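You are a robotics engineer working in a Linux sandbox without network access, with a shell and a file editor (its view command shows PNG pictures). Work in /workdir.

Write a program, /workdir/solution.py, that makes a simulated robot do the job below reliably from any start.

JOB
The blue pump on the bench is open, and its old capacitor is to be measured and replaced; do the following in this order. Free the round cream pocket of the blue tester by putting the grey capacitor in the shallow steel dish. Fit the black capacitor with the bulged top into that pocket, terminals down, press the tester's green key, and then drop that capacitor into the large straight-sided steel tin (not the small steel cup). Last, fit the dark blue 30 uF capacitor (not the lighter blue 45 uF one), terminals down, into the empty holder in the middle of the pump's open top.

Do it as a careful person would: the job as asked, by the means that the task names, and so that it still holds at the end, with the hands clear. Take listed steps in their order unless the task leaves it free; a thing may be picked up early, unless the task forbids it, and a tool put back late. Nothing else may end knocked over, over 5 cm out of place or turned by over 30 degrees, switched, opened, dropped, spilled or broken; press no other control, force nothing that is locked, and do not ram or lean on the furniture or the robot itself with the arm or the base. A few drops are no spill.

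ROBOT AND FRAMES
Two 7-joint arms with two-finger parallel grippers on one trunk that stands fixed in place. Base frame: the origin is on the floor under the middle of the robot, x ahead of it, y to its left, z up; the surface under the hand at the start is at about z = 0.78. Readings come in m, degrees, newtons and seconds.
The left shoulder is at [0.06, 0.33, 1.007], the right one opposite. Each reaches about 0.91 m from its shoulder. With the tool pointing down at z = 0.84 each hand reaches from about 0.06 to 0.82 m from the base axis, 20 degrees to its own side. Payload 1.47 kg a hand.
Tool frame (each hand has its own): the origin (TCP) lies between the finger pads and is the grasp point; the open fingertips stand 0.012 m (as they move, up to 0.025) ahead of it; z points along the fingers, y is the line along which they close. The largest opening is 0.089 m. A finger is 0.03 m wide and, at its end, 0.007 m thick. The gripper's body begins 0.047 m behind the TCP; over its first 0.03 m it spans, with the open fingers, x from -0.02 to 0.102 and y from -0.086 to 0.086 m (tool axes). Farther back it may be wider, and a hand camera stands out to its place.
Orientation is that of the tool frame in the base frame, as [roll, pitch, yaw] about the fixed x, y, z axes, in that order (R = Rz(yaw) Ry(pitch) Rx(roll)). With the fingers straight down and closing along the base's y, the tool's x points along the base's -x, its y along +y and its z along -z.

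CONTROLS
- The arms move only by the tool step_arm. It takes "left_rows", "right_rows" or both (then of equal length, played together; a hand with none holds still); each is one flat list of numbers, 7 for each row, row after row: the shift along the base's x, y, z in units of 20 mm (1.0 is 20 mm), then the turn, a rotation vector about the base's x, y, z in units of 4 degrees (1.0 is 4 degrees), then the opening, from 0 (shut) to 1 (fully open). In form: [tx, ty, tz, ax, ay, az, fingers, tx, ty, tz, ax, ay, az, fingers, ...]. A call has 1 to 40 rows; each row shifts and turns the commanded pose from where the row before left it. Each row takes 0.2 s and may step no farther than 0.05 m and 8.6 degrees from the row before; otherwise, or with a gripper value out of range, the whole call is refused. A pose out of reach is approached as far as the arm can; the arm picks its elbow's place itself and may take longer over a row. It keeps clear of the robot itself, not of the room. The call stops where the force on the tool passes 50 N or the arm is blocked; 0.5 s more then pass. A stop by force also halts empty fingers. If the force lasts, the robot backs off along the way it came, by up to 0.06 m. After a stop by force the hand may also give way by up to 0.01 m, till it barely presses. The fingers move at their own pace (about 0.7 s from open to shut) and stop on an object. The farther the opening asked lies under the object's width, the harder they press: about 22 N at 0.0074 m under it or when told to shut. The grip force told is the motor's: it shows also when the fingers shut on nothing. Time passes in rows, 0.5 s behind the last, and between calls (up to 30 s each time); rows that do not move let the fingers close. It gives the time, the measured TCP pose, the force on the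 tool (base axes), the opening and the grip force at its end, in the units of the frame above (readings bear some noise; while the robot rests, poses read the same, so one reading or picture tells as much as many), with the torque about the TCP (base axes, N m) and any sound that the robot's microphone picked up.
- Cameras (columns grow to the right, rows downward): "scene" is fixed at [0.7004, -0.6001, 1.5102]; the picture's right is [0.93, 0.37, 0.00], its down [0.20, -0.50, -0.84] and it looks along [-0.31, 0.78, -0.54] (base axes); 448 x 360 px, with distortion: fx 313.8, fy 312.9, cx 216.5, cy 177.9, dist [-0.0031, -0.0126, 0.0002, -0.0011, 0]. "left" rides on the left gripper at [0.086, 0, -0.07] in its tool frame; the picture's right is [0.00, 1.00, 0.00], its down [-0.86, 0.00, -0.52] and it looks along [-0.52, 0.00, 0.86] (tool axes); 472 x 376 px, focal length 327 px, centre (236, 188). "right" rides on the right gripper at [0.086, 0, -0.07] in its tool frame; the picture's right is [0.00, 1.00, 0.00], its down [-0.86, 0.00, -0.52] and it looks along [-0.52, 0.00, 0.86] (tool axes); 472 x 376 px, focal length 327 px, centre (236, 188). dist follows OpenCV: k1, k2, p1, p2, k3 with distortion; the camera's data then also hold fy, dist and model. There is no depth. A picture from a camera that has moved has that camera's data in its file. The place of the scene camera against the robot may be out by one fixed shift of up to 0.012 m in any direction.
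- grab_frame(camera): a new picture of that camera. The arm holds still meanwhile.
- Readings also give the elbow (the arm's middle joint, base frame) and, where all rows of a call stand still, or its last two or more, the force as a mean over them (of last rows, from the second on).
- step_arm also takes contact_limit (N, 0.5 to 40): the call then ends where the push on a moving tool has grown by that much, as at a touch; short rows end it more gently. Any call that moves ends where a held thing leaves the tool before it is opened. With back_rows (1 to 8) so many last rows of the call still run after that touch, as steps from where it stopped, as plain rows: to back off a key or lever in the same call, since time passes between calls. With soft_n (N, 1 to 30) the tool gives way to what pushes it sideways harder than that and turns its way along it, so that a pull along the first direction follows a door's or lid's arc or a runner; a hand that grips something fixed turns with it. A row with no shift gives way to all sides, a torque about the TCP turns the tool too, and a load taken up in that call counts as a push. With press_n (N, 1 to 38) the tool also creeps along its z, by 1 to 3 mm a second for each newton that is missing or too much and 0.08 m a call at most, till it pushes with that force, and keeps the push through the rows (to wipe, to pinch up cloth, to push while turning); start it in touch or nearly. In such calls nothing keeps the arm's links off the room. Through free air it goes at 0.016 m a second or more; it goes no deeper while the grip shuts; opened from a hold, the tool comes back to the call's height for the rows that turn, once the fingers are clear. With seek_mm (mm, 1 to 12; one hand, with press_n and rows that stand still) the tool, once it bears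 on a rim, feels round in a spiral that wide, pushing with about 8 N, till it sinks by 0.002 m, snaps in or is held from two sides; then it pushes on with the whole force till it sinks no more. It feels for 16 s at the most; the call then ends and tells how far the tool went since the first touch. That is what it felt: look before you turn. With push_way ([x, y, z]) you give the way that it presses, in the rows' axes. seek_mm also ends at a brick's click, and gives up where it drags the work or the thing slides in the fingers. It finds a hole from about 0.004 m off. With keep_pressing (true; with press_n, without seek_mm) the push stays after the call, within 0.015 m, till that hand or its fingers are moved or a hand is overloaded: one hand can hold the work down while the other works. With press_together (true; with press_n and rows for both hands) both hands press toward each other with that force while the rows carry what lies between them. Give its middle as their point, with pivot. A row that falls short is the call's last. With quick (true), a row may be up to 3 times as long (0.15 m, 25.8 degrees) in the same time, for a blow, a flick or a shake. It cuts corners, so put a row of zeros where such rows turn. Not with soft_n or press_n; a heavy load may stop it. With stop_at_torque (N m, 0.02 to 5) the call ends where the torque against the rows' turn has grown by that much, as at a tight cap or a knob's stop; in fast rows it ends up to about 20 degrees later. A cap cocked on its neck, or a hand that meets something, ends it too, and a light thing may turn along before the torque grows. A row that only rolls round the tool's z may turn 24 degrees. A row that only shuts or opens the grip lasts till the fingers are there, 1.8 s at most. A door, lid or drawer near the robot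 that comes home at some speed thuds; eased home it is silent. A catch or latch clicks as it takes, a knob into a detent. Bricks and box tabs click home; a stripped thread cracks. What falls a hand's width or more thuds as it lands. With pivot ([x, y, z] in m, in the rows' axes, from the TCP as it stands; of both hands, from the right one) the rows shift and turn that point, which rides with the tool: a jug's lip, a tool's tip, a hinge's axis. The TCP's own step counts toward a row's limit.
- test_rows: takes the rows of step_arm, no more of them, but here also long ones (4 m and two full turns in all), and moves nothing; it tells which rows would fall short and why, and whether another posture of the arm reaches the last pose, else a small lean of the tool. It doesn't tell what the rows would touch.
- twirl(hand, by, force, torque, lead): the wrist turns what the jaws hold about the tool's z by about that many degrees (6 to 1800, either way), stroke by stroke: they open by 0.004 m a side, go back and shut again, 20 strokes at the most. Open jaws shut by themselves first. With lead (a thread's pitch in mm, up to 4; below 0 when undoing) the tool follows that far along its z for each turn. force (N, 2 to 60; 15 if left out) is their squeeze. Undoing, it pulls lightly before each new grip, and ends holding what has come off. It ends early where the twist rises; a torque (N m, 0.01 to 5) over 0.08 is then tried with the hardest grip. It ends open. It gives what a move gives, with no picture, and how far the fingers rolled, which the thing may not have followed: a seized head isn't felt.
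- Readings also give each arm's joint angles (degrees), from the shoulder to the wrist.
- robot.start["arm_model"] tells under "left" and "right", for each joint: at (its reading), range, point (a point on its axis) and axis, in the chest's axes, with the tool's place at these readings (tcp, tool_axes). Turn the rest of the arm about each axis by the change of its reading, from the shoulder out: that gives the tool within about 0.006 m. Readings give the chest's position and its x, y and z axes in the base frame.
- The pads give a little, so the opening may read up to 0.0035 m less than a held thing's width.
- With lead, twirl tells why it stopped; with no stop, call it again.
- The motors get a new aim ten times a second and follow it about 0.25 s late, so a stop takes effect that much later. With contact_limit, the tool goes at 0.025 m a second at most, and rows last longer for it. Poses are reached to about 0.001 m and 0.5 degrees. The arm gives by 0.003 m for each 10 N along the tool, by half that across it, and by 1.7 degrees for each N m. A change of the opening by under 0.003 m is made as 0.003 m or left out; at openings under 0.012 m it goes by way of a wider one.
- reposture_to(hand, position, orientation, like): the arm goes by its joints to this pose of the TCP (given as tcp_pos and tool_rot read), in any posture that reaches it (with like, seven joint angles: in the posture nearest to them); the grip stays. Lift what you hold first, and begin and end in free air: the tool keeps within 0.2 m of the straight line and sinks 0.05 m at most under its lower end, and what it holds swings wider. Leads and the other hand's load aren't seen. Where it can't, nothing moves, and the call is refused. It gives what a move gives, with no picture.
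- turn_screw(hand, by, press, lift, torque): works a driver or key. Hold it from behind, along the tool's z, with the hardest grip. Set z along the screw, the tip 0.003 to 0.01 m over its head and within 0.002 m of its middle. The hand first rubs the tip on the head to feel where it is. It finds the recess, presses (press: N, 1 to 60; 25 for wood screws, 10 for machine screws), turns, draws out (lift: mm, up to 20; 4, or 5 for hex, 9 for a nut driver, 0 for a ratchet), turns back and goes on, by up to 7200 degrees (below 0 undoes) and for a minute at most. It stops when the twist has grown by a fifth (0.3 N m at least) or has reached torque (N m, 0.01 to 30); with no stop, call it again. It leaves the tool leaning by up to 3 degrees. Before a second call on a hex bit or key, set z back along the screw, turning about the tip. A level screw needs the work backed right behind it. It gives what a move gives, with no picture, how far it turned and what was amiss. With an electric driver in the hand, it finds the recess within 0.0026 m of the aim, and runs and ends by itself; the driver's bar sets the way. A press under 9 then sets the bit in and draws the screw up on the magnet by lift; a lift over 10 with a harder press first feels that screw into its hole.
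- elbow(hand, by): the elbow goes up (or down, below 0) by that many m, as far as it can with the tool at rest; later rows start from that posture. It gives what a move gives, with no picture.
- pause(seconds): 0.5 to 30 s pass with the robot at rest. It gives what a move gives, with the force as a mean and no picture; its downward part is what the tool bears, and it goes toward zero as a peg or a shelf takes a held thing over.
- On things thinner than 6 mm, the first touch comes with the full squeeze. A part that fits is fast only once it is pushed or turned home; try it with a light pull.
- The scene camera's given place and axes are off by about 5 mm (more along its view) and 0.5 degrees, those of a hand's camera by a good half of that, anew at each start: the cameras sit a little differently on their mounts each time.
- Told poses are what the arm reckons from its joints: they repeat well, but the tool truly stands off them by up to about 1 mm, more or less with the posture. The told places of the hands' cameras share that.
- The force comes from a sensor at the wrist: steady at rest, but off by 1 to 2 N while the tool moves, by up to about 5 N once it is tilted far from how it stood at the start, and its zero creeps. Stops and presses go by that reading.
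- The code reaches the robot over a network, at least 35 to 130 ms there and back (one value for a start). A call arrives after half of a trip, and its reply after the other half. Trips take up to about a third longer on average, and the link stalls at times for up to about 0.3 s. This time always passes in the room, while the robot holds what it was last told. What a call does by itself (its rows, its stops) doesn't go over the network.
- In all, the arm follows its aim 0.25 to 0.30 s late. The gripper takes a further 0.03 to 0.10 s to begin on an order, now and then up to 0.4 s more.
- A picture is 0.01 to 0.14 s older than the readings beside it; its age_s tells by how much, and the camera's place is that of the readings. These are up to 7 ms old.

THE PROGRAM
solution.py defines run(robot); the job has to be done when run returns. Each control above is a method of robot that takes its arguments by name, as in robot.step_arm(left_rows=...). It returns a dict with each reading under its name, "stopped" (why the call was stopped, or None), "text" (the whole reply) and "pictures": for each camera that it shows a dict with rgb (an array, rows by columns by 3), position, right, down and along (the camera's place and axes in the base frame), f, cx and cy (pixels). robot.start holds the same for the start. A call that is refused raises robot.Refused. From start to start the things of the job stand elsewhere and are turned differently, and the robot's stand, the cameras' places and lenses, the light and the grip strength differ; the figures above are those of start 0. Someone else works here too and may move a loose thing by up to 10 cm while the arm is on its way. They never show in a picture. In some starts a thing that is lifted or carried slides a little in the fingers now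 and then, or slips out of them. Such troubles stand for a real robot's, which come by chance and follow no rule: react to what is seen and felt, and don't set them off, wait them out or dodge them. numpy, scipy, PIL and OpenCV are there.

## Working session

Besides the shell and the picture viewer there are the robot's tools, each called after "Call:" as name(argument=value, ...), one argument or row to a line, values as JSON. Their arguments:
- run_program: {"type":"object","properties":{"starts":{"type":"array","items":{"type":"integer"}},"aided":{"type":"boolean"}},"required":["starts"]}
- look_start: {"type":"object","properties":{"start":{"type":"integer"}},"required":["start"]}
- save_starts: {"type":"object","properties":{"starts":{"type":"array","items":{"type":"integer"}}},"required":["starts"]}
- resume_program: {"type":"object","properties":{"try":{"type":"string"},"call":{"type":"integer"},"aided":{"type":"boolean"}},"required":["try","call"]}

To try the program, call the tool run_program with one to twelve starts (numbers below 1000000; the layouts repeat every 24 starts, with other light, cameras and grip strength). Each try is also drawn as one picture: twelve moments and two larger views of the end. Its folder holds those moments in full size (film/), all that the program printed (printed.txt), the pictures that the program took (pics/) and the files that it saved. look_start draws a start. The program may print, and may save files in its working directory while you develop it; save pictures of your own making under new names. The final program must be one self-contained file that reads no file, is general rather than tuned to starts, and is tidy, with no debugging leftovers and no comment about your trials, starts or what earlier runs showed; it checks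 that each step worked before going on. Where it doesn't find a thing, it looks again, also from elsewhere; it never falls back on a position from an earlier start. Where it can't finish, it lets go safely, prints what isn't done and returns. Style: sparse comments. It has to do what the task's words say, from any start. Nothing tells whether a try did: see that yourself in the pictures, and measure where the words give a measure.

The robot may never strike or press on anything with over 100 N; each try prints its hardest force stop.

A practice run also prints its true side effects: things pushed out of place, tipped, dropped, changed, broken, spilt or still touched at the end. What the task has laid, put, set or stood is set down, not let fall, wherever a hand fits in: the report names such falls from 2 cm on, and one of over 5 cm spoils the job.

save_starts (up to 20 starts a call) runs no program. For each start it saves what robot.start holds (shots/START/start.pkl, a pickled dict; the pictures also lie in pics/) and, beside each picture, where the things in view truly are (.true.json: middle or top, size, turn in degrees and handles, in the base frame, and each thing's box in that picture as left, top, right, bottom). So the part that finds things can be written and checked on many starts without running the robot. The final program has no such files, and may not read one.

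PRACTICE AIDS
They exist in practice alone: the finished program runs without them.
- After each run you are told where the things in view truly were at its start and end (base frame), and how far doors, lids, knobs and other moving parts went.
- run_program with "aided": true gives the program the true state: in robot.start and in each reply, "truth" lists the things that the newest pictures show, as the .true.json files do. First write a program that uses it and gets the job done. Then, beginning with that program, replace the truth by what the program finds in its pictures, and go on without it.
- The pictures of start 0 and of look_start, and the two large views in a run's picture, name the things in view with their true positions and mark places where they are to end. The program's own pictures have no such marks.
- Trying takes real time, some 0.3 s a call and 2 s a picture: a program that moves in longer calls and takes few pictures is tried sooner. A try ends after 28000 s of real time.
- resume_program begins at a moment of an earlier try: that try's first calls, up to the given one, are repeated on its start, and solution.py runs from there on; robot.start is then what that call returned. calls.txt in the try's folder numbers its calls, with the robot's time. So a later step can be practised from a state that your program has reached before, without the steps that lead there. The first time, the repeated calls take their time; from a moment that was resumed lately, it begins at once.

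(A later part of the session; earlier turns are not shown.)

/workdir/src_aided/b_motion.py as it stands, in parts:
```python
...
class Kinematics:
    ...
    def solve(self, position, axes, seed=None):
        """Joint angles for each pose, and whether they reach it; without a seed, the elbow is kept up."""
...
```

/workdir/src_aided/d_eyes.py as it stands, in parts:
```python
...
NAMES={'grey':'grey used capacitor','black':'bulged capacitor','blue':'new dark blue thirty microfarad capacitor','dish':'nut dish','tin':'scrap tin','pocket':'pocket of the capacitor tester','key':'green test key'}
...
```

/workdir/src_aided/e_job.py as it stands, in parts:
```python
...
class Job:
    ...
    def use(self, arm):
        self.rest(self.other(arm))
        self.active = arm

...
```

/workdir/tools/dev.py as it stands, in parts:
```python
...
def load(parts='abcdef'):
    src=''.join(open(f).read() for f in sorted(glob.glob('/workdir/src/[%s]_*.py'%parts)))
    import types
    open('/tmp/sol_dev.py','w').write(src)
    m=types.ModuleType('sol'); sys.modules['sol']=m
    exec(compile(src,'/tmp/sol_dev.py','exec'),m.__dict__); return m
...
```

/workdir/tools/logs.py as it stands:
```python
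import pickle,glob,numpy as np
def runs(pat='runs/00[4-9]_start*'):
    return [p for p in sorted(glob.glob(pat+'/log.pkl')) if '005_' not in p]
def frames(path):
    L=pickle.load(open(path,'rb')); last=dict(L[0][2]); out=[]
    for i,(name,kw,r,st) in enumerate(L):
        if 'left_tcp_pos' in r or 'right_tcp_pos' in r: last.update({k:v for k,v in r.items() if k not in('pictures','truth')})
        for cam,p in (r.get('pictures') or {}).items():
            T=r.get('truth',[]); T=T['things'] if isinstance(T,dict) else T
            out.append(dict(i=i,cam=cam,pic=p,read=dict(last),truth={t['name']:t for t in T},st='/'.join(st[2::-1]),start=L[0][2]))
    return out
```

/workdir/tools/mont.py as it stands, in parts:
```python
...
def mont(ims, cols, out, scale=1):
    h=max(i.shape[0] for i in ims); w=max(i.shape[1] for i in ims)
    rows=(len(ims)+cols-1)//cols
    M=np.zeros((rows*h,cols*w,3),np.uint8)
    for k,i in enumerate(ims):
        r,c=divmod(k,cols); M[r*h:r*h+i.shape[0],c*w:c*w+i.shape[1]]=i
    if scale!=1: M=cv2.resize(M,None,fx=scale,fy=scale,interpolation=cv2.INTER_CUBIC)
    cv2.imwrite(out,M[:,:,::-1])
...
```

Call:
run_program(
  starts=[14,15,17,18,19,20],
  aided=true,
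)

```text
start 14: the program ran to its end; ended at 139 s after 103 calls; force stops 0; side effects: new cap was dropped, not set down; picture: runs/008_start14/film.png
truly, at the start (base frame, m): grey used capacitor middle [0.65, -0.035, 0.843], turned -90.0 degrees; nut dish middle [0.51, -0.229, 0.801], turned 176.0 degrees; bulged capacitor middle [0.516, -0.106, 0.825], turned 83.0 degrees; pocket of the capacitor tester top [0.65, -0.035, 0.801], turned -90.0 degrees; green test key middle [0.65, -0.13, 0.836], slid to -0.0 (shut 0.0, open 0.004); scrap tin middle [0.295, 0.17, 0.825], turned -9.0 degrees; new dark blue thirty microfarad capacitor middle [0.368, 0.03, 0.822], turned -116.0 degrees; blue pump capacitor holder top [0.55, 0.29, 1.049], turned -90.0 degrees; blue submersible pump middle [0.548, 0.251, 0.947], turned -90.0 degrees; blue pump cord middle [0.598, 0.139, 0.921]
truly, at the end (base frame, m): grey used capacitor middle [0.604, -0.086, 0.872], turned -91.0 degrees; nut dish middle [0.51, -0.229, 0.801], turned 176.0 degrees; bulged capacitor middle [0.545, -0.13, 0.8], turned -141.0 degrees; pocket of the capacitor tester top [0.65, -0.035, 0.801], turned -90.0 degrees; green test key middle [0.65, -0.13, 0.836], slid to -0.0 (shut 0.0, open 0.004); scrap tin middle [0.295, 0.17, 0.825], turned -9.0 degrees; new dark blue thirty microfarad capacitor middle [0.335, -0.009, 0.8], turned -36.0 degrees; blue pump capacitor holder top [0.55, 0.29, 1.049], turned -90.0 degrees
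truly, parts that move: green test key slides from 0 (shut) to 4 (open) mm: -0 at the start, -0 to -0 on the way, -0 at the end
grey [ 0.564 -0.128  0.974] [0.604, -0.086, 0.872] 0
black [ 0.558 -0.084  0.973] [0.545, -0.13, 0.8] 90
blue [0.388 0.071 1.076] [0.335, -0.009, 0.8] 90

start 15: the program ran to its end; ended at 138 s after 101 calls; force stops 0; side effects: new cap was dropped, not set down; picture: runs/008_start15/film.png
truly, at the start (base frame, m): grey used capacitor middle [0.7, -0.235, 0.843], turned -90.0 degrees; nut dish middle [0.454, -0.471, 0.801], turned 150.0 degrees; bulged capacitor middle [0.579, -0.306, 0.825], turned -77.0 degrees; pocket of the capacitor tester top [0.7, -0.235, 0.801], turned -90.0 degrees; green test key middle [0.7, -0.33, 0.836], slid to -0.0 (shut 0.0, open 0.004); scrap tin middle [0.379, 0.026, 0.825], turned -144.0 degrees; new dark blue thirty microfarad capacitor middle [0.478, -0.22, 0.822], turned 62.0 degrees; blue pump capacitor holder top [0.6, 0.09, 1.049], turned -90.0 degrees; blue submersible pump middle [0.598, 0.051, 0.947], turned -90.0 degrees; blue pump cord middle [0.646, -0.059, 0.923]
truly, at the end (base frame, m): grey used capacitor middle [0.61, -0.299, 0.822], turned -107.0 degrees; nut dish middle [0.454, -0.471, 0.801], turned 150.0 degrees; bulged capacitor middle [0.53, -0.251, 0.8], turned 11.0 degrees; pocket of the capacitor tester top [0.7, -0.235, 0.801], turned -90.0 degrees; green test key middle [0.7, -0.33, 0.836], slid to -0.0 (shut 0.0, open 0.004); scrap tin middle [0.379, 0.026, 0.825], turned -144.0 degrees; new dark blue thirty microfarad capacitor middle [0.43, -0.247, 0.8], turned 135.0 degrees; blue pump capacitor holder top [0.6, 0.09, 1.049], turned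 -90.0 degrees
truly, parts that move: green test key slides from 0 (shut) to 4 (open) mm: -0 at the start, -0 to -0 on the way, -0 at the end; orange breaker lever turns from -32 (shut) to 32 (open) degrees: -32 at the start, -32 to -32 on the way, -32 at the end; blue pump impeller turns from 0 (shut) to 360 (open) degrees: 0 at the start, 0 to 0 on the way, 0 at the end
grey [ 0.581 -0.328  0.974] [0.61, -0.299, 0.822] 0
black [ 0.653 -0.241  0.974] [0.53, -0.251, 0.8] 90
blue [ 0.486 -0.176  1.156] [0.43, -0.247, 0.8] 90

start 17: the program ran to its end; ended at 132 s after 97 calls; force stops 0; side effects: new cap was dropped, not set down; picture: runs/008_start17/film.png
truly, at the start (base frame, m): grey used capacitor middle [0.7, 0.015, 0.843], turned -90.0 degrees; nut dish middle [0.562, -0.18, 0.801], turned 29.0 degrees; bulged capacitor middle [0.513, 0.076, 0.825], turned -104.0 degrees; pocket of the capacitor tester top [0.7, 0.015, 0.801], turned -90.0 degrees; green test key middle [0.7, -0.08, 0.836], slid to -0.0 (shut 0.0, open 0.004); scrap tin middle [0.356, 0.328, 0.825], turned -63.0 degrees; new dark blue thirty microfarad capacitor middle [0.376, 0.095, 0.822], turned 158.0 degrees; blue pump cord middle [0.646, 0.191, 0.923]; blue submersible pump middle [0.598, 0.301, 0.947], turned -90.0 degrees
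truly, at the end (base frame, m): grey used capacitor middle [0.711, -0.043, 0.85], turned -91.0 degrees; nut dish middle [0.562, -0.18, 0.801], turned 29.0 degrees; bulged capacitor middle [0.501, 0.087, 0.8], turned -125.0 degrees; pocket of the capacitor tester top [0.7, 0.015, 0.801], turned -90.0 degrees; green test key middle [0.7, -0.08, 0.836], slid to -0.0 (shut 0.0, open 0.004); scrap tin middle [0.356, 0.328, 0.825], turned -63.0 degrees; new dark blue thirty microfarad capacitor middle [0.45, 0.169, 0.8], turned 121.0 degrees; blue pump capacitor holder top [0.6, 0.34, 1.049], turned -90.0 degrees
truly, parts that move: green test key slides from 0 (shut) to 4 (open) mm: -0 at the start, -0 to -0 on the way, -0 at the end; orange breaker lever turns from -32 (shut) to 32 (open) degrees: -32 at the start, -32 to -32 on the way, -32 at the end; blue pump impeller turns from 0 (shut) to 360 (open) degrees: 0 at the start, 0 to 0 on the way, 0 at the end
grey [ 0.613 -0.082  0.974] [0.711, -0.043, 0.85] 90
black [0.593 0.029 0.974] [0.495, 0.091, 0.8] 90
blue [0.402 0.132 1.171] [0.45, 0.169, 0.8] 90
blue no clear way

start 18: the program ran to its end; ended at 136 s after 103 calls; force stops 0; side effects: none; picture: runs/008_start18/film.png
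truly, at the start (base frame, m): grey used capacitor middle [0.65, -0.035, 0.843], turned -90.0 degrees; nut dish middle [0.499, -0.249, 0.801], turned 69.0 degrees; bulged capacitor middle [0.508, -0.029, 0.825], turned 103.0 degrees; pocket of the capacitor tester top [0.65, -0.035, 0.801], turned -90.0 degrees; green test key middle [0.65, -0.13, 0.836], slid to -0.0 (shut 0.0, open 0.004); scrap tin middle [0.348, 0.181, 0.825], turned -37.0 degrees; new dark blue thirty microfarad capacitor middle [0.421, 0.025, 0.822], turned 107.0 degrees; blue pump capacitor holder top [0.55, 0.29, 1.049], turned -90.0 degrees; blue pump cord middle [0.598, 0.139, 0.921]; blue submersible pump middle [0.548, 0.251, 0.947], turned -90.0 degrees
truly, at the end (base frame, m): grey used capacitor middle [0.556, -0.076, 0.8], turned -2.0 degrees; nut dish middle [0.499, -0.249, 0.801], turned 69.0 degrees; bulged capacitor middle [0.481, -0.041, 0.8], turned 85.0 degrees; pocket of the capacitor tester top [0.65, -0.035, 0.801], turned -90.0 degrees; green test key middle [0.65, -0.13, 0.836], slid to -0.0 (shut 0.0, open 0.004); scrap tin middle [0.348, 0.181, 0.825], turned -37.0 degrees; new dark blue thirty microfarad capacitor middle [0.391, -0.004, 0.8], turned 144.0 degrees; blue pump capacitor holder top [0.55, 0.29, 1.049], turned -90.0 degrees
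truly, parts that move: green test key slides from 0 (shut) to 4 (open) mm: -0 at the start, -0 to -0 on the way, -0 at the end
grey [ 0.529 -0.17   0.974] [0.557, -0.076, 0.8] 90
black [ 0.581 -0.047  0.973] [0.481, -0.041, 0.8] 90
blue [0.434 0.069 1.031] [0.391, -0.004, 0.8] 90

start 19: the program ran to its end; ended at 142 s after 105 calls; force stops 0; side effects: none; picture: runs/008_start19/film.png
truly, at the start (base frame, m): grey used capacitor middle [0.7, -0.135, 0.843], turned -90.0 degrees; nut dish middle [0.505, -0.353, 0.801], turned -68.0 degrees; bulged capacitor middle [0.537, -0.168, 0.825], turned -125.0 degrees; pocket of the capacitor tester top [0.7, -0.135, 0.801], turned -90.0 degrees; green test key middle [0.7, -0.23, 0.836], slid to -0.0 (shut 0.0, open 0.004); scrap tin middle [0.335, 0.099, 0.825], turned 2.0 degrees; new dark blue thirty microfarad capacitor middle [0.395, -0.072, 0.822], turned 97.0 degrees; blue submersible pump middle [0.598, 0.151, 0.947], turned -90.0 degrees; blue pump cord middle [0.646, 0.041, 0.923]
truly, at the end (base frame, m): grey used capacitor middle [0.585, -0.301, 0.8], turned 11.0 degrees; nut dish middle [0.505, -0.353, 0.801], turned -68.0 degrees; bulged capacitor middle [0.583, -0.161, 0.825], turned -126.0 degrees; pocket of the capacitor tester top [0.7, -0.135, 0.801], turned -90.0 degrees; green test key middle [0.7, -0.23, 0.836], slid to -0.0 (shut 0.0, open 0.004); scrap tin middle [0.335, 0.099, 0.825], turned 2.0 degrees; new dark blue thirty microfarad capacitor middle [0.361, -0.102, 0.8], turned 138.0 degrees; blue pump capacitor holder top [0.6, 0.19, 1.049], turned -90.0 degrees
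truly, parts that move: green test key slides from 0 (shut) to 4 (open) mm: -0 at the start, -0 to -0 on the way, -0 at the end
grey [ 0.538 -0.279  0.974] [0.585, -0.301, 0.8] 90
black [ 0.627 -0.154  0.974] [0.583, -0.161, 0.825] 0
blue [ 0.417 -0.033  1.08 ] [0.361, -0.102, 0.8] 90

start 20: the program ran to its end; ended at 139 s after 98 calls; force stops 0; side effects: new cap on the floor; picture: runs/008_start20/film.png
truly, at the start (base frame, m): grey used capacitor middle [0.7, -0.285, 0.843], turned -90.0 degrees; nut dish middle [0.497, -0.44, 0.801], turned 58.0 degrees; bulged capacitor middle [0.578, -0.288, 0.825], turned -31.0 degrees; pocket of the capacitor tester top [0.7, -0.285, 0.801], turned -90.0 degrees; green test key middle [0.7, -0.38, 0.836], slid to -0.0 (shut 0.0, open 0.004); scrap tin middle [0.312, -0.039, 0.825], turned -144.0 degrees; new dark blue thirty microfarad capacitor middle [0.456, -0.076, 0.822], turned -101.0 degrees; blue pump capacitor holder top [0.6, 0.04, 1.049], turned -90.0 degrees; blue submersible pump middle [0.598, 0.001, 0.947], turned -90.0 degrees
truly, at the end (base frame, m): grey used capacitor middle [0.589, -0.322, 0.8], turned -46.0 degrees; nut dish middle [0.496, -0.441, 0.801], turned 59.0 degrees; bulged capacitor middle [0.516, -0.053, 0.8], turned -140.0 degrees; pocket of the capacitor tester top [0.7, -0.285, 0.801], turned -90.0 degrees; green test key middle [0.7, -0.38, 0.836], slid to -0.0 (shut 0.0, open 0.004); scrap tin middle [0.312, -0.039, 0.825], turned -144.0 degrees; blue pump capacitor holder top [0.6, 0.04, 1.049], turned -90.0 degrees
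truly, parts that move: green test key slides from 0 (shut) to 4 (open) mm: -0 at the start, -0 to -0 on the way, -0 at the end
grey [ 0.561 -0.363  0.974] [0.59, -0.322, 0.8] 90
black [ 0.62  -0.286  0.973] [0.531, -0.049, 0.8] 90
blue [ 0.489 -0.047  1.156] [0.248, -0.338, 0.02] 90
blue no place to look from
```

```bash
cd /workdir && python - <<'E'
import sys; sys.path.insert(0,'tools')
from logs import *; from mont import mont; import cv2
ims=[]
for s in (14,17,18):
  F=frames(f'runs/008_start{s}/log.pkl')
  G=[f for f in F if f['st']=='_work/look_at/look']
  print(s,[(f['i'],f['cam'][0]) for f in G])
  for f in (G[1],G[5],G[6],G[9] if len(G)>9 else G[-1]):
    im=f['pic']['rgb'].copy(); cv2.putText(im,f"{s} {f['i']} {f['cam']}",(5,15),0,.5,(255,255,0),1); ims.append(im)
mont(ims,4,'v/m1.png')
E
```

```text
14 [(28, 'r'), (30, 'r'), (32, 'r'), (35, 'r'), (54, 'r'), (56, 'r'), (58, 'r'), (62, 'r'), (84, 'l'), (86, 'l'), (88, 'l'), (92, 'l')]
17 [(27, 'r'), (29, 'r'), (31, 'r'), (35, 'r'), (54, 'r'), (56, 'r'), (58, 'r'), (62, 'r'), (84, 'l'), (86, 'l'), (88, 'l')]
18 [(28, 'r'), (30, 'r'), (32, 'r'), (36, 'r'), (55, 'r'), (57, 'r'), (59, 'r'), (63, 'r'), (85, 'l'), (87, 'l'), (89, 'l'), (92, 'l')]
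```

View /workdir/v/m1.png

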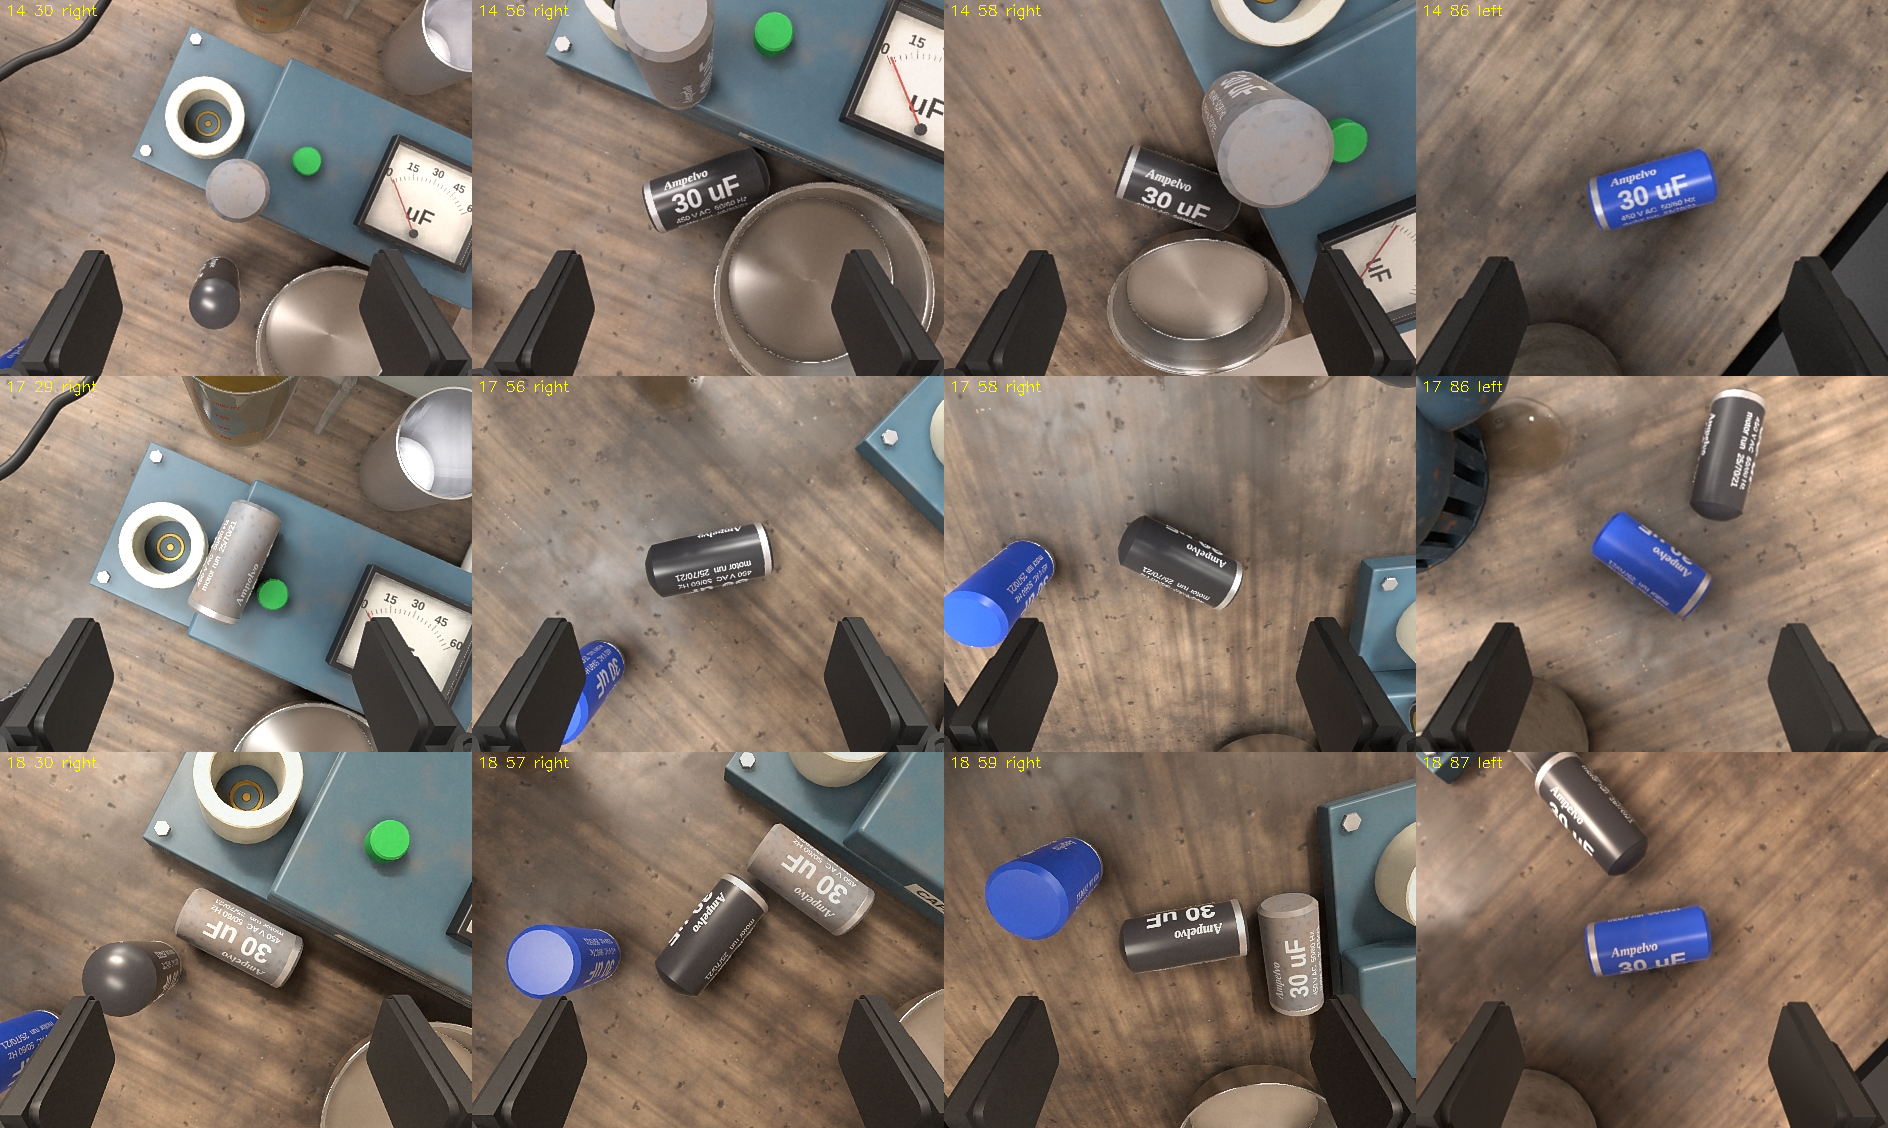

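```bash
cd /workdir && python - <<'E'
import sys; sys.path.insert(0,'tools')
from logs import *; from scipy.spatial.transform import Rotation as Ro
np.set_printoptions(precision=2,suppress=True,linewidth=170)
for p in runs()[:8]:
  F=frames(p)
  for h in('left','right'):
    M=[]
    for f in F:
        if f['cam']!=h: continue
        R=Ro.from_euler('xyz',f['read'][h+'_tool_rot'],degrees=True).as_matrix(); P=f['pic']
        C=np.array([P['right'],P['down'],P['along']])@R
        M.append(np.r_[1000*R.T@(P['position']-np.array(f['read'][h+'_tcp_pos'])),Ro.from_matrix(np.array([[0,1,0],[-.8557,0,-.5175],[-.5175,0,.8557]]).T@C).as_rotvec(degrees=True)])
    M=np.array(M); print(p[5:17],h[0],len(M),'first',M[0],'mean',M.mean(0),'sd',M.std(0))
E
```

```text
004_start0/l l 11 first [ 86.6    0.1  -70.6    0.12  -0.05   0.12] mean [ 85.95  -0.03 -70.44  -0.09  -0.     0.06] sd [0.25 0.16 0.16 0.08 0.04 0.03]
004_start0/l r 35 first [ 86.98   0.32 -69.45   0.05  -0.07   0.09] mean [ 85.69  -0.76 -69.62  -0.08  -0.08   0.08] sd [0.51 0.26 0.26 0.05 0.04 0.03]
004_start4/l l 11 first [ 86.3    0.1  -70.2    0.04  -0.07   0.01] mean [ 86.27   0.34 -69.99  -0.04  -0.03   0.03] sd [0.43 0.21 0.52 0.03 0.06 0.04]
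004_start4/l r 35 first [ 86.4   -0.4  -69.4    0.01  -0.01   0.07] mean [ 85.66   0.29 -69.98  -0.05  -0.04   0.03] sd [0.27 0.53 0.28 0.06 0.04 0.03]
006_start1/l l 20 first [ 86.4   -0.2  -70.5    0.02   0.    -0.04] mean [ 86.34   0.34 -70.18  -0.01  -0.05  -0.03] sd [0.25 0.28 0.31 0.04 0.04 0.04]
006_start1/l r 23 first [ 86.72  -0.78 -69.55   0.01   0.07   0.02] mean [ 85.44   0.05 -69.94   0.03  -0.08  -0.01] sd [0.32 0.32 0.23 0.03 0.04 0.03]
006_start16/ l 2 first [ 86.1   -0.02 -70.2    0.02  -0.02  -0.06] mean [ 86.28  -0.76 -70.3    0.04  -0.03  -0.01] sd [0.18 0.74 0.1  0.02 0.01 0.05]
006_start16/ r 47 first [ 85.8    0.5  -69.7   -0.03  -0.07   0.02] mean [ 86.04  -0.53 -69.65   0.02  -0.    -0.02] sd [0.26 0.35 0.24 0.03 0.03 0.03]
006_start2/l l 41 first [ 86.52  -0.37 -70.25   0.07   0.07  -0.01] mean [ 86.16   0.3  -70.15  -0.07  -0.07  -0.06] sd [0.3  0.21 0.34 0.05 0.05 0.03]
006_start2/l r 2 first [ 86.5   -0.6  -69.7    0.08   0.02  -0.03] mean [ 85.84  -0.62 -69.67  -0.08  -0.02   0.06] sd [0.66 0.02 0.03 0.16 0.04 0.08]
006_start21/ l 2 first [ 86.8   -0.07 -70.2    0.08   0.08  -0.  ] mean [ 86.66   0.21 -70.44  -0.02  -0.01  -0.02] sd [0.14 0.28 0.24 0.1  0.09 0.01]
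006_start21/ r 41 first [ 86.9    0.   -69.5    0.1    0.14   0.01] mean [ 85.57  -0.01 -69.92  -0.02  -0.14  -0.01] sd [0.35 0.34 0.35 0.07 0.07 0.05]
006_start3/l l 41 first [ 86.32  -0.6  -70.35   0.03  -0.15   0.06] mean [ 86.28   0.5  -70.38  -0.01   0.07   0.08] sd [0.28 0.27 0.35 0.03 0.06 0.03]
006_start3/l r 2 first [ 86.7   -0.65 -69.2    0.01  -0.07   0.13] mean [ 85.87  -0.22 -69.87  -0.03  -0.04   0.05] sd [0.83 0.43 0.67 0.05 0.04 0.08]
006_start5/l l 11 first [ 86.8   -0.2  -70.4   -0.06  -0.05  -0.06] mean [ 86.14   0.31 -70.42   0.02  -0.05  -0.01] sd [0.38 0.24 0.23 0.05 0.03 0.04]
006_start5/l r 32 first [ 87.    -0.27 -69.4   -0.03  -0.06   0.  ] mean [ 85.25  -0.01 -69.77   0.08  -0.01  -0.  ] sd [0.37 0.3  0.26 0.04 0.03 0.03]
```

```bash
cd /workdir && cat > tools/bundle.py <<'E'
"""truth-based calibration: mounts per (run,hand) and shared ring measures"""
import sys; sys.path.insert(0,'tools')
from logs import *; from dev import NAMES
import cv2; from scipy.spatial.transform import Rotation as Ro
from scipy import ndimage as ni, sparse
from scipy.optimize import least_squares
np.set_printoptions(precision=2,suppress=True,linewidth=170)
MODE=sys.argv[1] if len(sys.argv)>1 else 'tcp'
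CP=np.array([.086,0,-.07]); CA=Ro.from_matrix(np.array([[0,1,0],[-.8557,0,-.5175],[-.5175,0,.8557]])).as_matrix()
RINGS=[('key',.012,.842),('pocket',.0225,.831),('pocket',.031,.831),('holder',.022,1.09),('holder',.0245,1.09),('holder',.065,1.09),('holder',.077,1.09),('dish',.074,.822),('dish',.06,.7935),('tin',.06,.87),('tin',.057,.784)]
try: RINGS=pickle.load(open('v/rings.pkl','rb'))
except: pass
A=np.linspace(0,2*np.pi,40,endpoint=False); U=np.c_[np.cos(A),np.sin(A),0*A]
def tool(f):
    h=f['cam']; P=f['pic']
    if MODE=='tcp': return np.array(f['read'][h+'_tcp_pos']),Ro.from_euler('xyz',f['read'][h+'_tool_rot'],degrees=True).as_matrix()
    R=Ro.from_matrix(np.array([P['right'],P['down'],P['along']]).T@CA).as_matrix(); return P['position']-R@CP,R
def proj(Xt,m):
    Y=(Xt-CP-m[:3]*1e-3)@(Ro.from_rotvec(m[3:],degrees=True).as_matrix()@CA).T
    return Y[:,:2]/Y[:,2:]*327.1+[235.5,187.5],Y[:,2]
cams=[]
for p in runs():
    F=frames(p); T={}
    for f in F: T.update(f['truth'])
    pos={k:np.array((T[n].get('centre') or T[n]['top'])[:2]) for k,n in NAMES.items() if n in T}
    for h in('left','right'):
        G=[f for f in F if f['cam']==h]
        if len(G)<9: continue
        for f in G:
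            f['lab']=cv2.GaussianBlur(cv2.cvtColor(f['pic']['rgb'].astype(np.float32)/255,cv2.COLOR_RGB2Lab),(0,0),.8); f['tool']=tool(f)
        cams.append(dict(p=p,h=h,G=G,pos=pos,m=np.zeros(6)))
try:
    M=pickle.load(open('v/mounts.pkl','rb'))
    for c in cams: c['m']=M.get((c['p'],c['h']),c['m'])
    reaches=(3,2,2)
except: reaches=(14,9,6,4,3,2,2)
for it,reach in enumerate(reaches):
    off=np.arange(-reach-.5,reach+.6,.5); obs=[]
    for c in cams:
        O=[]
        for f in c['G']:
            t,R=f['tool']
            for k,(n,r,z) in enumerate(RINGS):
                if n not in c['pos']: continue
                if reach>6 and k in(1,3,4,8,10): continue
                X=np.r_[c['pos'][n],z]+r*U; uv,d=proj((X-t)@R,c['m'])
                if d.min()<.08: continue
                tn=np.roll(uv,-1,0)-np.roll(uv,1,0); nn=np.c_[tn[:,1],-tn[:,0]]/np.linalg.norm(tn,axis=1)[:,None]
                ok=(uv[:,0]>8)&(uv[:,0]<464)&(uv[:,1]>8)&(uv[:,1]<(215 if f['read'][c['h']+'_opening']<.08 else 235))
                if f['read'][c['h']+'_opening']>.08: ok|=(abs(uv[:,0]-236)<100)&(uv[:,1]>8)&(uv[:,1]<368)
                if ok.sum()<8: continue
                S=(uv[ok,None]+off[:,None]*nn[ok,None]).astype(np.float32)
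                v=cv2.remap(f['lab'],S[...,0],S[...,1],cv2.INTER_LINEAR); g=np.linalg.norm(v[:,2:]-v[:,:-2],axis=2)
                j=(g*np.exp(-.5*(off[1:-1]/reach)**2)).argmax(1); jj=np.clip(j,1,g.shape[1]-2); I=np.arange(len(j))
                a,b,e=g[I,jj-1],g[I,jj],g[I,jj+1]; good=(b>=a)&(b>=e)&(b>4)
                o=off[1:-1][jj]+.25*(a-e)/np.minimum(a-2*b+e,-1e-6)
                if good.mean()<.4: continue
                tg=uv[ok]+o[:,None]*nn[ok]
                O.append(np.c_[np.full(ok.sum(),k),(np.r_[c['pos'][n],0]-t)@R+0*U[ok],U[ok]@R,np.tile(R[2],(ok.sum(),1)),tg,nn[ok]][good])
        obs.append(np.vstack(O))
    def res(O,m,D):
        k=O[:,0].astype(int); uv,d=proj(O[:,1:4]+D[k,:1]*O[:,4:7]+D[k,1:]*O[:,7:10],m); return ((uv-O[:,10:12])*O[:,12:14]).sum(1)
    D=np.array([r[1:] for r in RINGS]); sc=max(reach/5,.5)
    for inner in range(3):
        nD=D.size; H=np.zeros((nD+6*len(cams),)*2); b=np.zeros(len(H))
        for i,(c,O) in enumerate(zip(cams,obs)):
            r=res(O,c['m'],D); w=1/(1+(r/sc)**2)/sc**2/8
            J=np.zeros((len(r),nD+6)); k=O[:,0].astype(int)
            for e in range(2): J[np.arange(len(r)),2*k+e]=(res(O,c['m'],D+np.eye(2)[e]*1e-5)-r)/1e-2
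            for e in range(6): J[:,nD+e]=(res(O,c['m']+np.eye(6)[e]*1e-3,D)-r)/1e-3
            ix=np.r_[np.arange(nD),nD+6*i+np.arange(6)]; H[np.ix_(ix,ix)]+=J.T@(w[:,None]*J); b[ix]-=J.T@(w*r)
            pr=1/np.array([3,3,3,.3,.3,.3])**2; H[ix[-6:],ix[-6:]]+=pr; b[ix[-6:]]-=pr*c['m']; c['r']=r
        H[np.arange(nD),np.arange(nD)]+=1e6 if reach>4 else .1
        H[1,1]+=1e6
        x=np.linalg.solve(H,b); D+=x[:nD].reshape(-1,2)*1e-3
        for i,c in enumerate(cams): c['m']=c['m']+x[nD+6*i:nD+6*i+6]
    RINGS=[(n,*d) for (n,_,_),d in zip(RINGS,D)]
    print(reach,'median |r|',np.median(np.abs(np.concatenate([c['r'] for c in cams]))).round(3))
allr=np.concatenate([c['r'] for c in cams]); allk=np.concatenate([O[:,0] for O in obs])
for k,(n,r,z) in enumerate(RINGS): print(n,round(r,5),round(z,5),(allk==k).sum(),np.median(abs(allr[allk==k])).round(2))
Ms=np.array([c['m'] for c in cams]); print(len(Ms),'mean',Ms.mean(0),'sd',Ms.std(0),'max',abs(Ms).max(0))
if MODE=='tcp':
    pickle.dump({(c['p'],c['h']):c['m'] for c in cams},open('v/mounts.pkl','wb')); pickle.dump(RINGS,open('v/rings.pkl','wb'))
E
rm -f v/mounts.pkl v/rings.pkl; time python tools/bundle.py tcp; python tools/bundle.py tcp | tail -13;  python tools/bundle.py pic | tail -13
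```

```text
14 median |r| 2.209
9 median |r| 1.708
6 median |r| 1.32
4 median |r| 0.5
3 median |r| 0.368
2 median |r| 0.317
2 median |r| 0.32
key 0.01193 0.842 6484 0.21
pocket 0.02337 0.83497 7537 0.33
pocket 0.03403 0.83495 9208 0.22
holder 0.02173 1.09401 1378 0.33
holder 0.02438 1.09404 1639 0.23
holder 0.0655 1.09458 1646 0.36
holder 0.07726 1.09264 1505 0.54
dish 0.07521 0.82223 4363 0.34
dish 0.06312 0.79412 3056 0.41
tin 0.0597 0.86931 2925 0.45
tin 0.05807 0.78264 1232 0.39
34 mean [ 0.97  0.62 -1.47 -0.04 -0.02 -0.01] sd [2.41 1.62 2.95 0.2  0.17 0.17] max [4.87 5.36 6.97 0.44 0.54 0.32]
2 median |r| 0.328
key 0.01194 0.842 6490 0.21
pocket 0.02337 0.83497 7433 0.33
pocket 0.03403 0.83494 9166 0.22
holder 0.02171 1.09414 1349 0.32
holder 0.02438 1.09418 1639 0.21
holder 0.06554 1.09499 1680 0.41
holder 0.07734 1.09258 1515 0.53
dish 0.07523 0.82229 4354 0.34
dish 0.06326 0.79346 3076 0.43
tin 0.05969 0.8692 2921 0.45
tin 0.05821 0.78198 1310 0.42
34 mean [ 0.99  0.6  -1.52 -0.05 -0.01 -0.01] sd [2.4  1.64 2.99 0.2  0.17 0.17] max [5.22 5.35 7.33 0.44 0.54 0.33]
2 median |r| 0.346
key 0.01194 0.842 6157 0.22
pocket 0.02339 0.83498 7060 0.35
pocket 0.03404 0.83491 8974 0.24
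holder 0.02174 1.09409 1330 0.37
holder 0.02436 1.0943 1493 0.33
holder 0.06557 1.09507 1616 0.42
holder 0.0774 1.09238 1478 0.53
dish 0.07521 0.82215 4170 0.39
dish 0.06338 0.79274 2977 0.43
tin 0.05921 0.86864 2753 0.47
tin 0.05838 0.7814 1230 0.46
34 mean [ 0.96  0.73 -1.74 -0.03 -0.01 -0.04] sd [2.51 1.7  2.99 0.18 0.18 0.18] max [6.11 5.39 8.77 0.44 0.55 0.37]
real	0m37.244s
user	0m22.139s
sys	0m19.003s
```

```bash
cd /workdir && export OMP_NUM_THREADS=1 OPENBLAS_NUM_THREADS=1 && cat > tools/fingers.py <<'E'
import sys; sys.path.insert(0,'tools')
from logs import *; import cv2; from mont import mont
from scipy.spatial.transform import Rotation as Ro
np.set_printoptions(precision=2,suppress=True,linewidth=170)
CP=np.array([.086,0,-.07]); CA=Ro.from_matrix(np.array([[0,1,0],[-.8557,0,-.5175],[-.5175,0,.8557]])).as_matrix()
def proj(Xt,m):
    Y=(Xt-CP-m[:3]*1e-3)@(Ro.from_rotvec(m[3:],degrees=True).as_matrix()@CA).T
    return Y[:,:2]/Y[:,2:]*327.1+[235.5,187.5]
M=pickle.load(open('v/mounts.pkl','rb')); C=[]
for (p,h),m in M.items():
    G=[f for f in frames(p) if f['cam']==h and f['read'][h+'_opening']>.087]
    L=np.array([cv2.cvtColor(f['pic']['rgb'].astype(np.float32)/255,cv2.COLOR_RGB2Lab)[...,0] for f in G])
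    C.append((m,cv2.GaussianBlur(L.mean(0),(0,0),.8),len(G),np.mean([f['read'][h+'_opening'] for f in G])))
print([c[2] for c in C], np.array([c[3] for c in C])*1000)
SEG=np.array([[[.015,.0514,-.004],[.015,.0514,.010]],[[.015,.0505,.012],[.015,.047,.012]],[[.011,.0444,.012],[-.011,.0444,.012]],[[-.015,.0444,.007],[-.015,.0444,-.016]]])
AX=[1,2,2,0]; t=np.linspace(0,1,8)[:,None]
for reach in (7,4,2.5,2.5):
  off=np.arange(-reach-.5,reach+.6,.25); RES=np.zeros((len(C),2,4,8))
  for k in range(4):
    D=[]
    for ci,(m,L,_,_) in enumerate(C):
      for si,s in enumerate((-1,1)):
        X=(SEG[k,0]+t*(SEG[k,1]-SEG[k,0])); S=[1,s,1]; uv=proj(X*S,m); tn=uv[-1]-uv[0]; n=np.array([tn[1],-tn[0]])/np.linalg.norm(tn)*-s
        P=(uv[:,None]+off[:,None]*n).astype(np.float32); v=cv2.remap(L,P[...,0],P[...,1],cv2.INTER_CUBIC); g=v[:,4:]-v[:,:-4]
        o=off[2:-2][g.argmax(1)]; RES[ci,si,k]=o
        D.append(o/((proj((X+1e-3*np.eye(3)[AX[k]])*S,m)-uv)@n))
    a=np.polyfit(t[:,0],np.median(D,0),1); SEG[k,0,AX[k]]+=a[1]*1e-3; SEG[k,1,AX[k]]+=(a[0]+a[1])*1e-3
print(SEG*1000); R=np.median(RES,3); print('mean',R.mean(0),'sd',R.std(0))
ims=[]
for m,L,_,_ in C[:4]:
    im=cv2.cvtColor(cv2.resize(np.clip(L[225:]*3,0,255).astype(np.uint8),None,fx=2,fy=2,interpolation=cv2.INTER_CUBIC),cv2.COLOR_GRAY2RGB)
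    for s in(-1,1):
        for g in SEG: 
            a,b=((proj(g*[1,s,1],m)-[0,225]+.5)*2*16-8).astype(int); cv2.line(im,tuple(a),tuple(b),(255,0,0),1,cv2.LINE_AA,4)
    ims.append(im)
mont(ims,2,'v/m1.png')
E
python tools/fingers.py
```

```text
[4, 9, 4, 9, 6, 7, 15, 11, 11, 11, 4, 9, 4, 9, 11, 4, 9, 14, 4, 9, 11, 20, 15, 10, 17, 10, 17, 9, 17, 10, 17, 10, 17, 20] [88.7  88.7  88.8  88.71 88.9  88.9  88.8  88.8  88.8  88.7  88.7  88.7  88.8  88.8  88.8  88.9  88.9  88.8  88.7  88.7  88.7  89.   88.8  88.7  88.7  88.8  88.8  88.7
 88.7  88.8  88.8  88.9  88.9  88.8 ]
[[[ 15.    52.49  -4.  ]
  [ 15.    52.33  10.  ]]

 [[ 15.    50.5   10.39]
  [ 15.    47.    10.31]]

 [[ 11.    44.4    9.74]
  [-11.    44.4    9.69]]

 [[-14.27  44.4    7.  ]
  [-13.38  44.4  -16.  ]]]
mean [[-0.16 -0.15  0.02  0.07]
 [ 0.13 -0.22 -0.22 -0.14]] sd [[1.3  1.18 1.18 1.27]
 [1.32 1.22 1.23 1.12]]
```

View /workdir/v/m1.png

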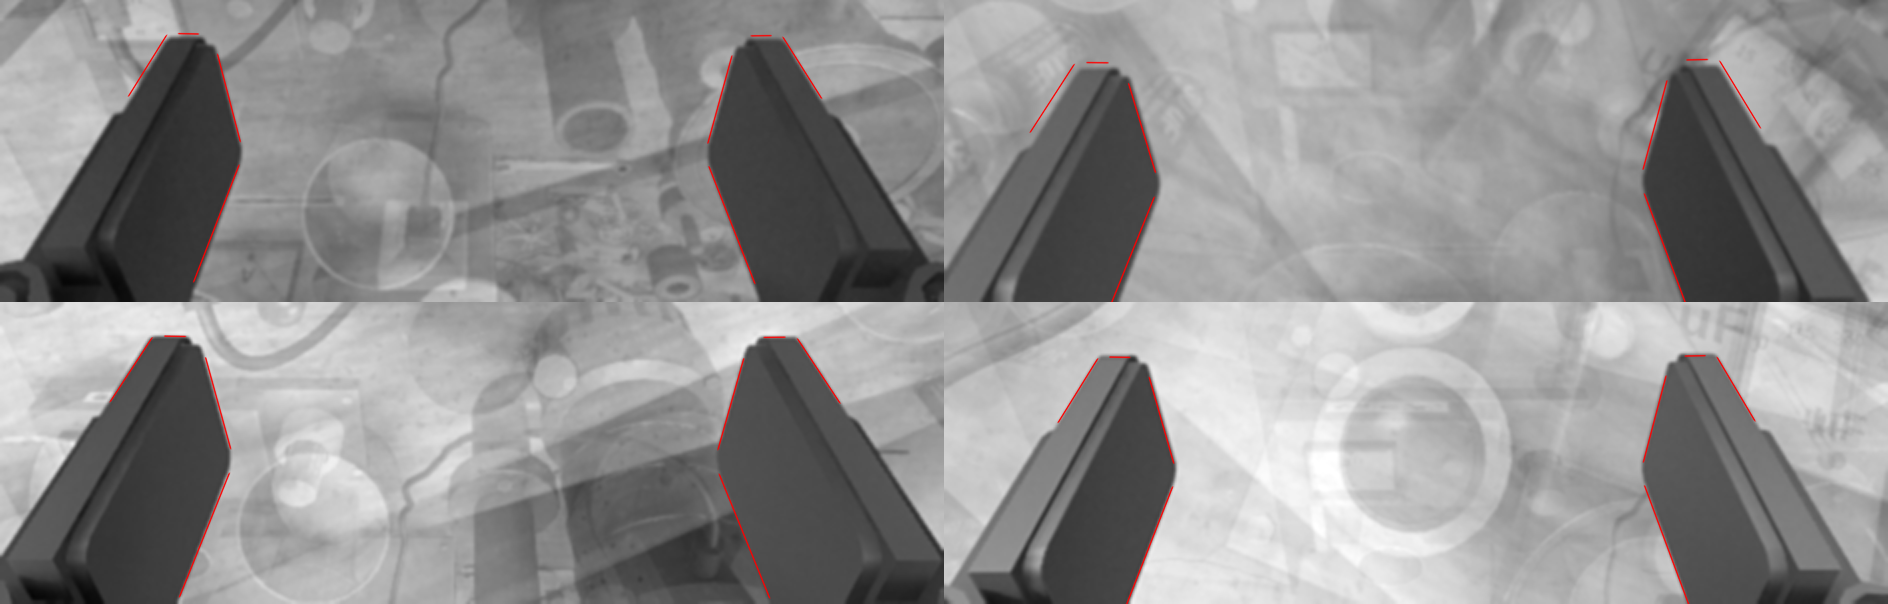

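```bash
cd /workdir && export OMP_NUM_THREADS=1 OPENBLAS_NUM_THREADS=1 && cat > tools/colours.py <<'E'
import sys; sys.path.insert(0,'tools')
from logs import *; from dev import NAMES; from cam import Cam; import cv2
import matplotlib; matplotlib.use('Agg'); import matplotlib.pyplot as plt
E
python -c "import matplotlib; print(matplotlib.__version__)"; python - <<'E'
import json,glob
names=set()
for f in glob.glob('shots/*/pics/*.true.json'):
    for t in json.load(open(f))['things']: names.add((t['name'],tuple(t.get('size',[]))))
for n in sorted(names): print(n)
E
```

```text
('blue pump capacitor holder', (0.044, 0.044))
('blue pump cord', ())
('blue submersible pump', (0.258, 0.184, 0.335))
('bulged capacitor', (0.041, 0.041, 0.09))
('green test key', ())
('grey used capacitor', (0.04, 0.04, 0.085))
('new dark blue thirty microfarad capacitor', (0.04, 0.04, 0.085))
('nut dish', (0.15, 0.146, 0.042))
('pocket of the capacitor tester', (0.045, 0.045))
('scrap tin', (0.12, 0.12, 0.09))Traceback (most recent call last):
  File "<string>", line 1, in <module>
    import matplotlib; print(matplotlib.__version__)
    ^^^^^^^^^^^^^^^^^
ModuleNotFoundError: No module named 'matplotlib'
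```

```bash
cd /workdir && export OMP_NUM_THREADS=1 OPENBLAS_NUM_THREADS=1 && cat > tools/colours.py <<'E'
import sys; sys.path.insert(0,'tools')
from logs import *; from dev import *; from cam import Cam; import cv2; from mont import mont
from scipy.spatial.transform import Rotation as Ro
np.set_printoptions(precision=2)
CP=np.array([.086,0,-.07]); CA=Ro.from_matrix(np.array([[0,1,0],[-.8557,0,-.5175],[-.5175,0,.8557]])).as_matrix()
M=pickle.load(open('v/mounts.pkl','rb'))
def logc(rgb):
    l=np.log(cv2.GaussianBlur(rgb.astype(np.float32),(0,0),1)+8); return np.dstack([l[...,0]-l[...,1],l[...,2]-l[...,1],l.mean(2)])
S={}; W=[]
for (p,h),m in M.items():
    G=[f for f in frames(p) if f['cam']==h]
    l=logc(G[0]['pic']['rgb']); wood=np.median(l[:240].reshape(-1,3),0); fing=np.median(np.r_[l[320:350,55:80],l[320:350,392:417]].reshape(-1,3),0); W.append(np.r_[wood,fing])
    for f in G:
        t=np.array(f['read'][h+'_tcp_pos']); R=Ro.from_euler('xyz',f['read'][h+'_tool_rot'],degrees=True).as_matrix()
        A=Ro.from_rotvec(m[3:],degrees=True).as_matrix()@CA@R.T; c=Cam(dict(f['pic'],position=t+R@(CP+m[:3]*1e-3),right=A[0],down=A[1],along=A[2]))
        l=logc(f['pic']['rgb']); l[...,:2]-=wood[:2]; l[...,2]-=np.median(l[:240,:,2])
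        def put(k,X):
            uv=c.proj(X); ok=(uv[:,0]>2)&(uv[:,0]<469)&(uv[:,1]>2)&((uv[:,1]<225)|((abs(uv[:,0]-236)<40)&(uv[:,1]<370)))
            if ok.all(): S.setdefault(k,[]).append(np.median(l[uv[:,1].astype(int),uv[:,0].astype(int)],0))
        rnd=np.random.default_rng(0).uniform(-1,1,(40,3))
        for k in('grey','black','blue','key'):
            T=f['truth'].get(NAMES[k])
            if T is None: continue
            X=np.array(T['centre'])
            if k=='key': put(k,X+[0,0,.006]+rnd*[.005,.005,0]); continue
            put(k+' mid',X+rnd*.011)
            if T['tilt']<5: put(k+' top',X+[0,0,.04]+rnd*[.012,.012,0])
        S.setdefault('any',[]).extend(l[np.random.randint(0,225,6),np.random.randint(0,472,6)])
        if NAMES['key'] in f['truth']: put('tester',np.array(f['truth'][NAMES['key']]['centre'])+[0.03,0.02,-.004]+rnd*[.005,.005,0])
W=np.array(W); print('wood/finger mean',W.mean(0),'sd',W.std(0),'diff sd',(W[:,:3]-W[:,3:]).std(0))
for k,v in S.items(): print(k,len(v),*np.percentile(v,[2,10,50,90,98],0).T)
im=np.full((900,1800,3),255,np.uint8); COL={'grey':(255,0,255),'black':(0,0,0),'blue':(0,0,255),'key':(0,200,0),'any':(255,150,0),'tester':(0,200,200)}
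for k in sorted(S):
    for a,b,L in S[k]:
        cv2.circle(im,(int(700+a*500),int(700-b*420)),2,COL[k.split()[0]],-1)
        if -.1<b<.6: cv2.circle(im,(int(1050+b*1200),int(350-L*300)),2,COL[k.split()[0]],-1)
mont([im],1,'v/m1.png',.7)
E
python tools/colours.py
```

```text
wood/finger mean [ 0.14 -0.11  4.92  0.09 -0.06  4.03] sd [0.03 0.04 0.13 0.04 0.04 0.15] diff sd [0.01 0.01 0.1 ]
black mid 482 [-0.32 -0.11 -0.09 -0.05 -0.01] [0.05 0.09 0.11 0.13 0.38] [-0.99 -0.67 -0.35 -0.14 -0.01]
black top 215 [-0.57 -0.1  -0.09 -0.08 -0.05] [0.1  0.11 0.12 0.13 0.7 ] [-0.67 -0.59 -0.37 -0.18 -0.06]
blue mid 270 [-0.69 -0.62 -0.46 -0.26 -0.18] [0.22 0.46 0.76 0.89 0.92] [-0.59 -0.42 -0.09  0.34  0.51]
blue top 155 [-0.73 -0.68 -0.45 -0.24 -0.17] [0.14 0.36 0.71 0.89 0.93] [-0.5  -0.32  0.03  0.43  0.53]
any 5340 [-0.37 -0.3  -0.02  0.04  0.07] [-0.09 -0.05  0.01  0.19  0.22] [-0.87 -0.45  0.01  0.28  0.52]
grey mid 288 [-0.12 -0.11 -0.09 -0.07 -0.06] [0.07 0.08 0.09 0.1  0.11] [-0.12  0.03  0.23  0.36  0.42]
grey top 144 [-0.11 -0.1  -0.09 -0.08 -0.07] [0.07 0.08 0.09 0.1  0.11] [0.03 0.13 0.29 0.39 0.45]
key 240 [-1.15 -1.11 -1.05 -0.11 -0.09] [-0.59 -0.58 -0.54  0.06  0.08] [-0.84 -0.67 -0.08  0.07  0.2 ]
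tester 306 [-0.38 -0.37 -0.35 -0.28 -0.1 ] [0.11 0.17 0.2  0.21 0.21] [-0.25 -0.17 -0.02  0.15  0.23]
```

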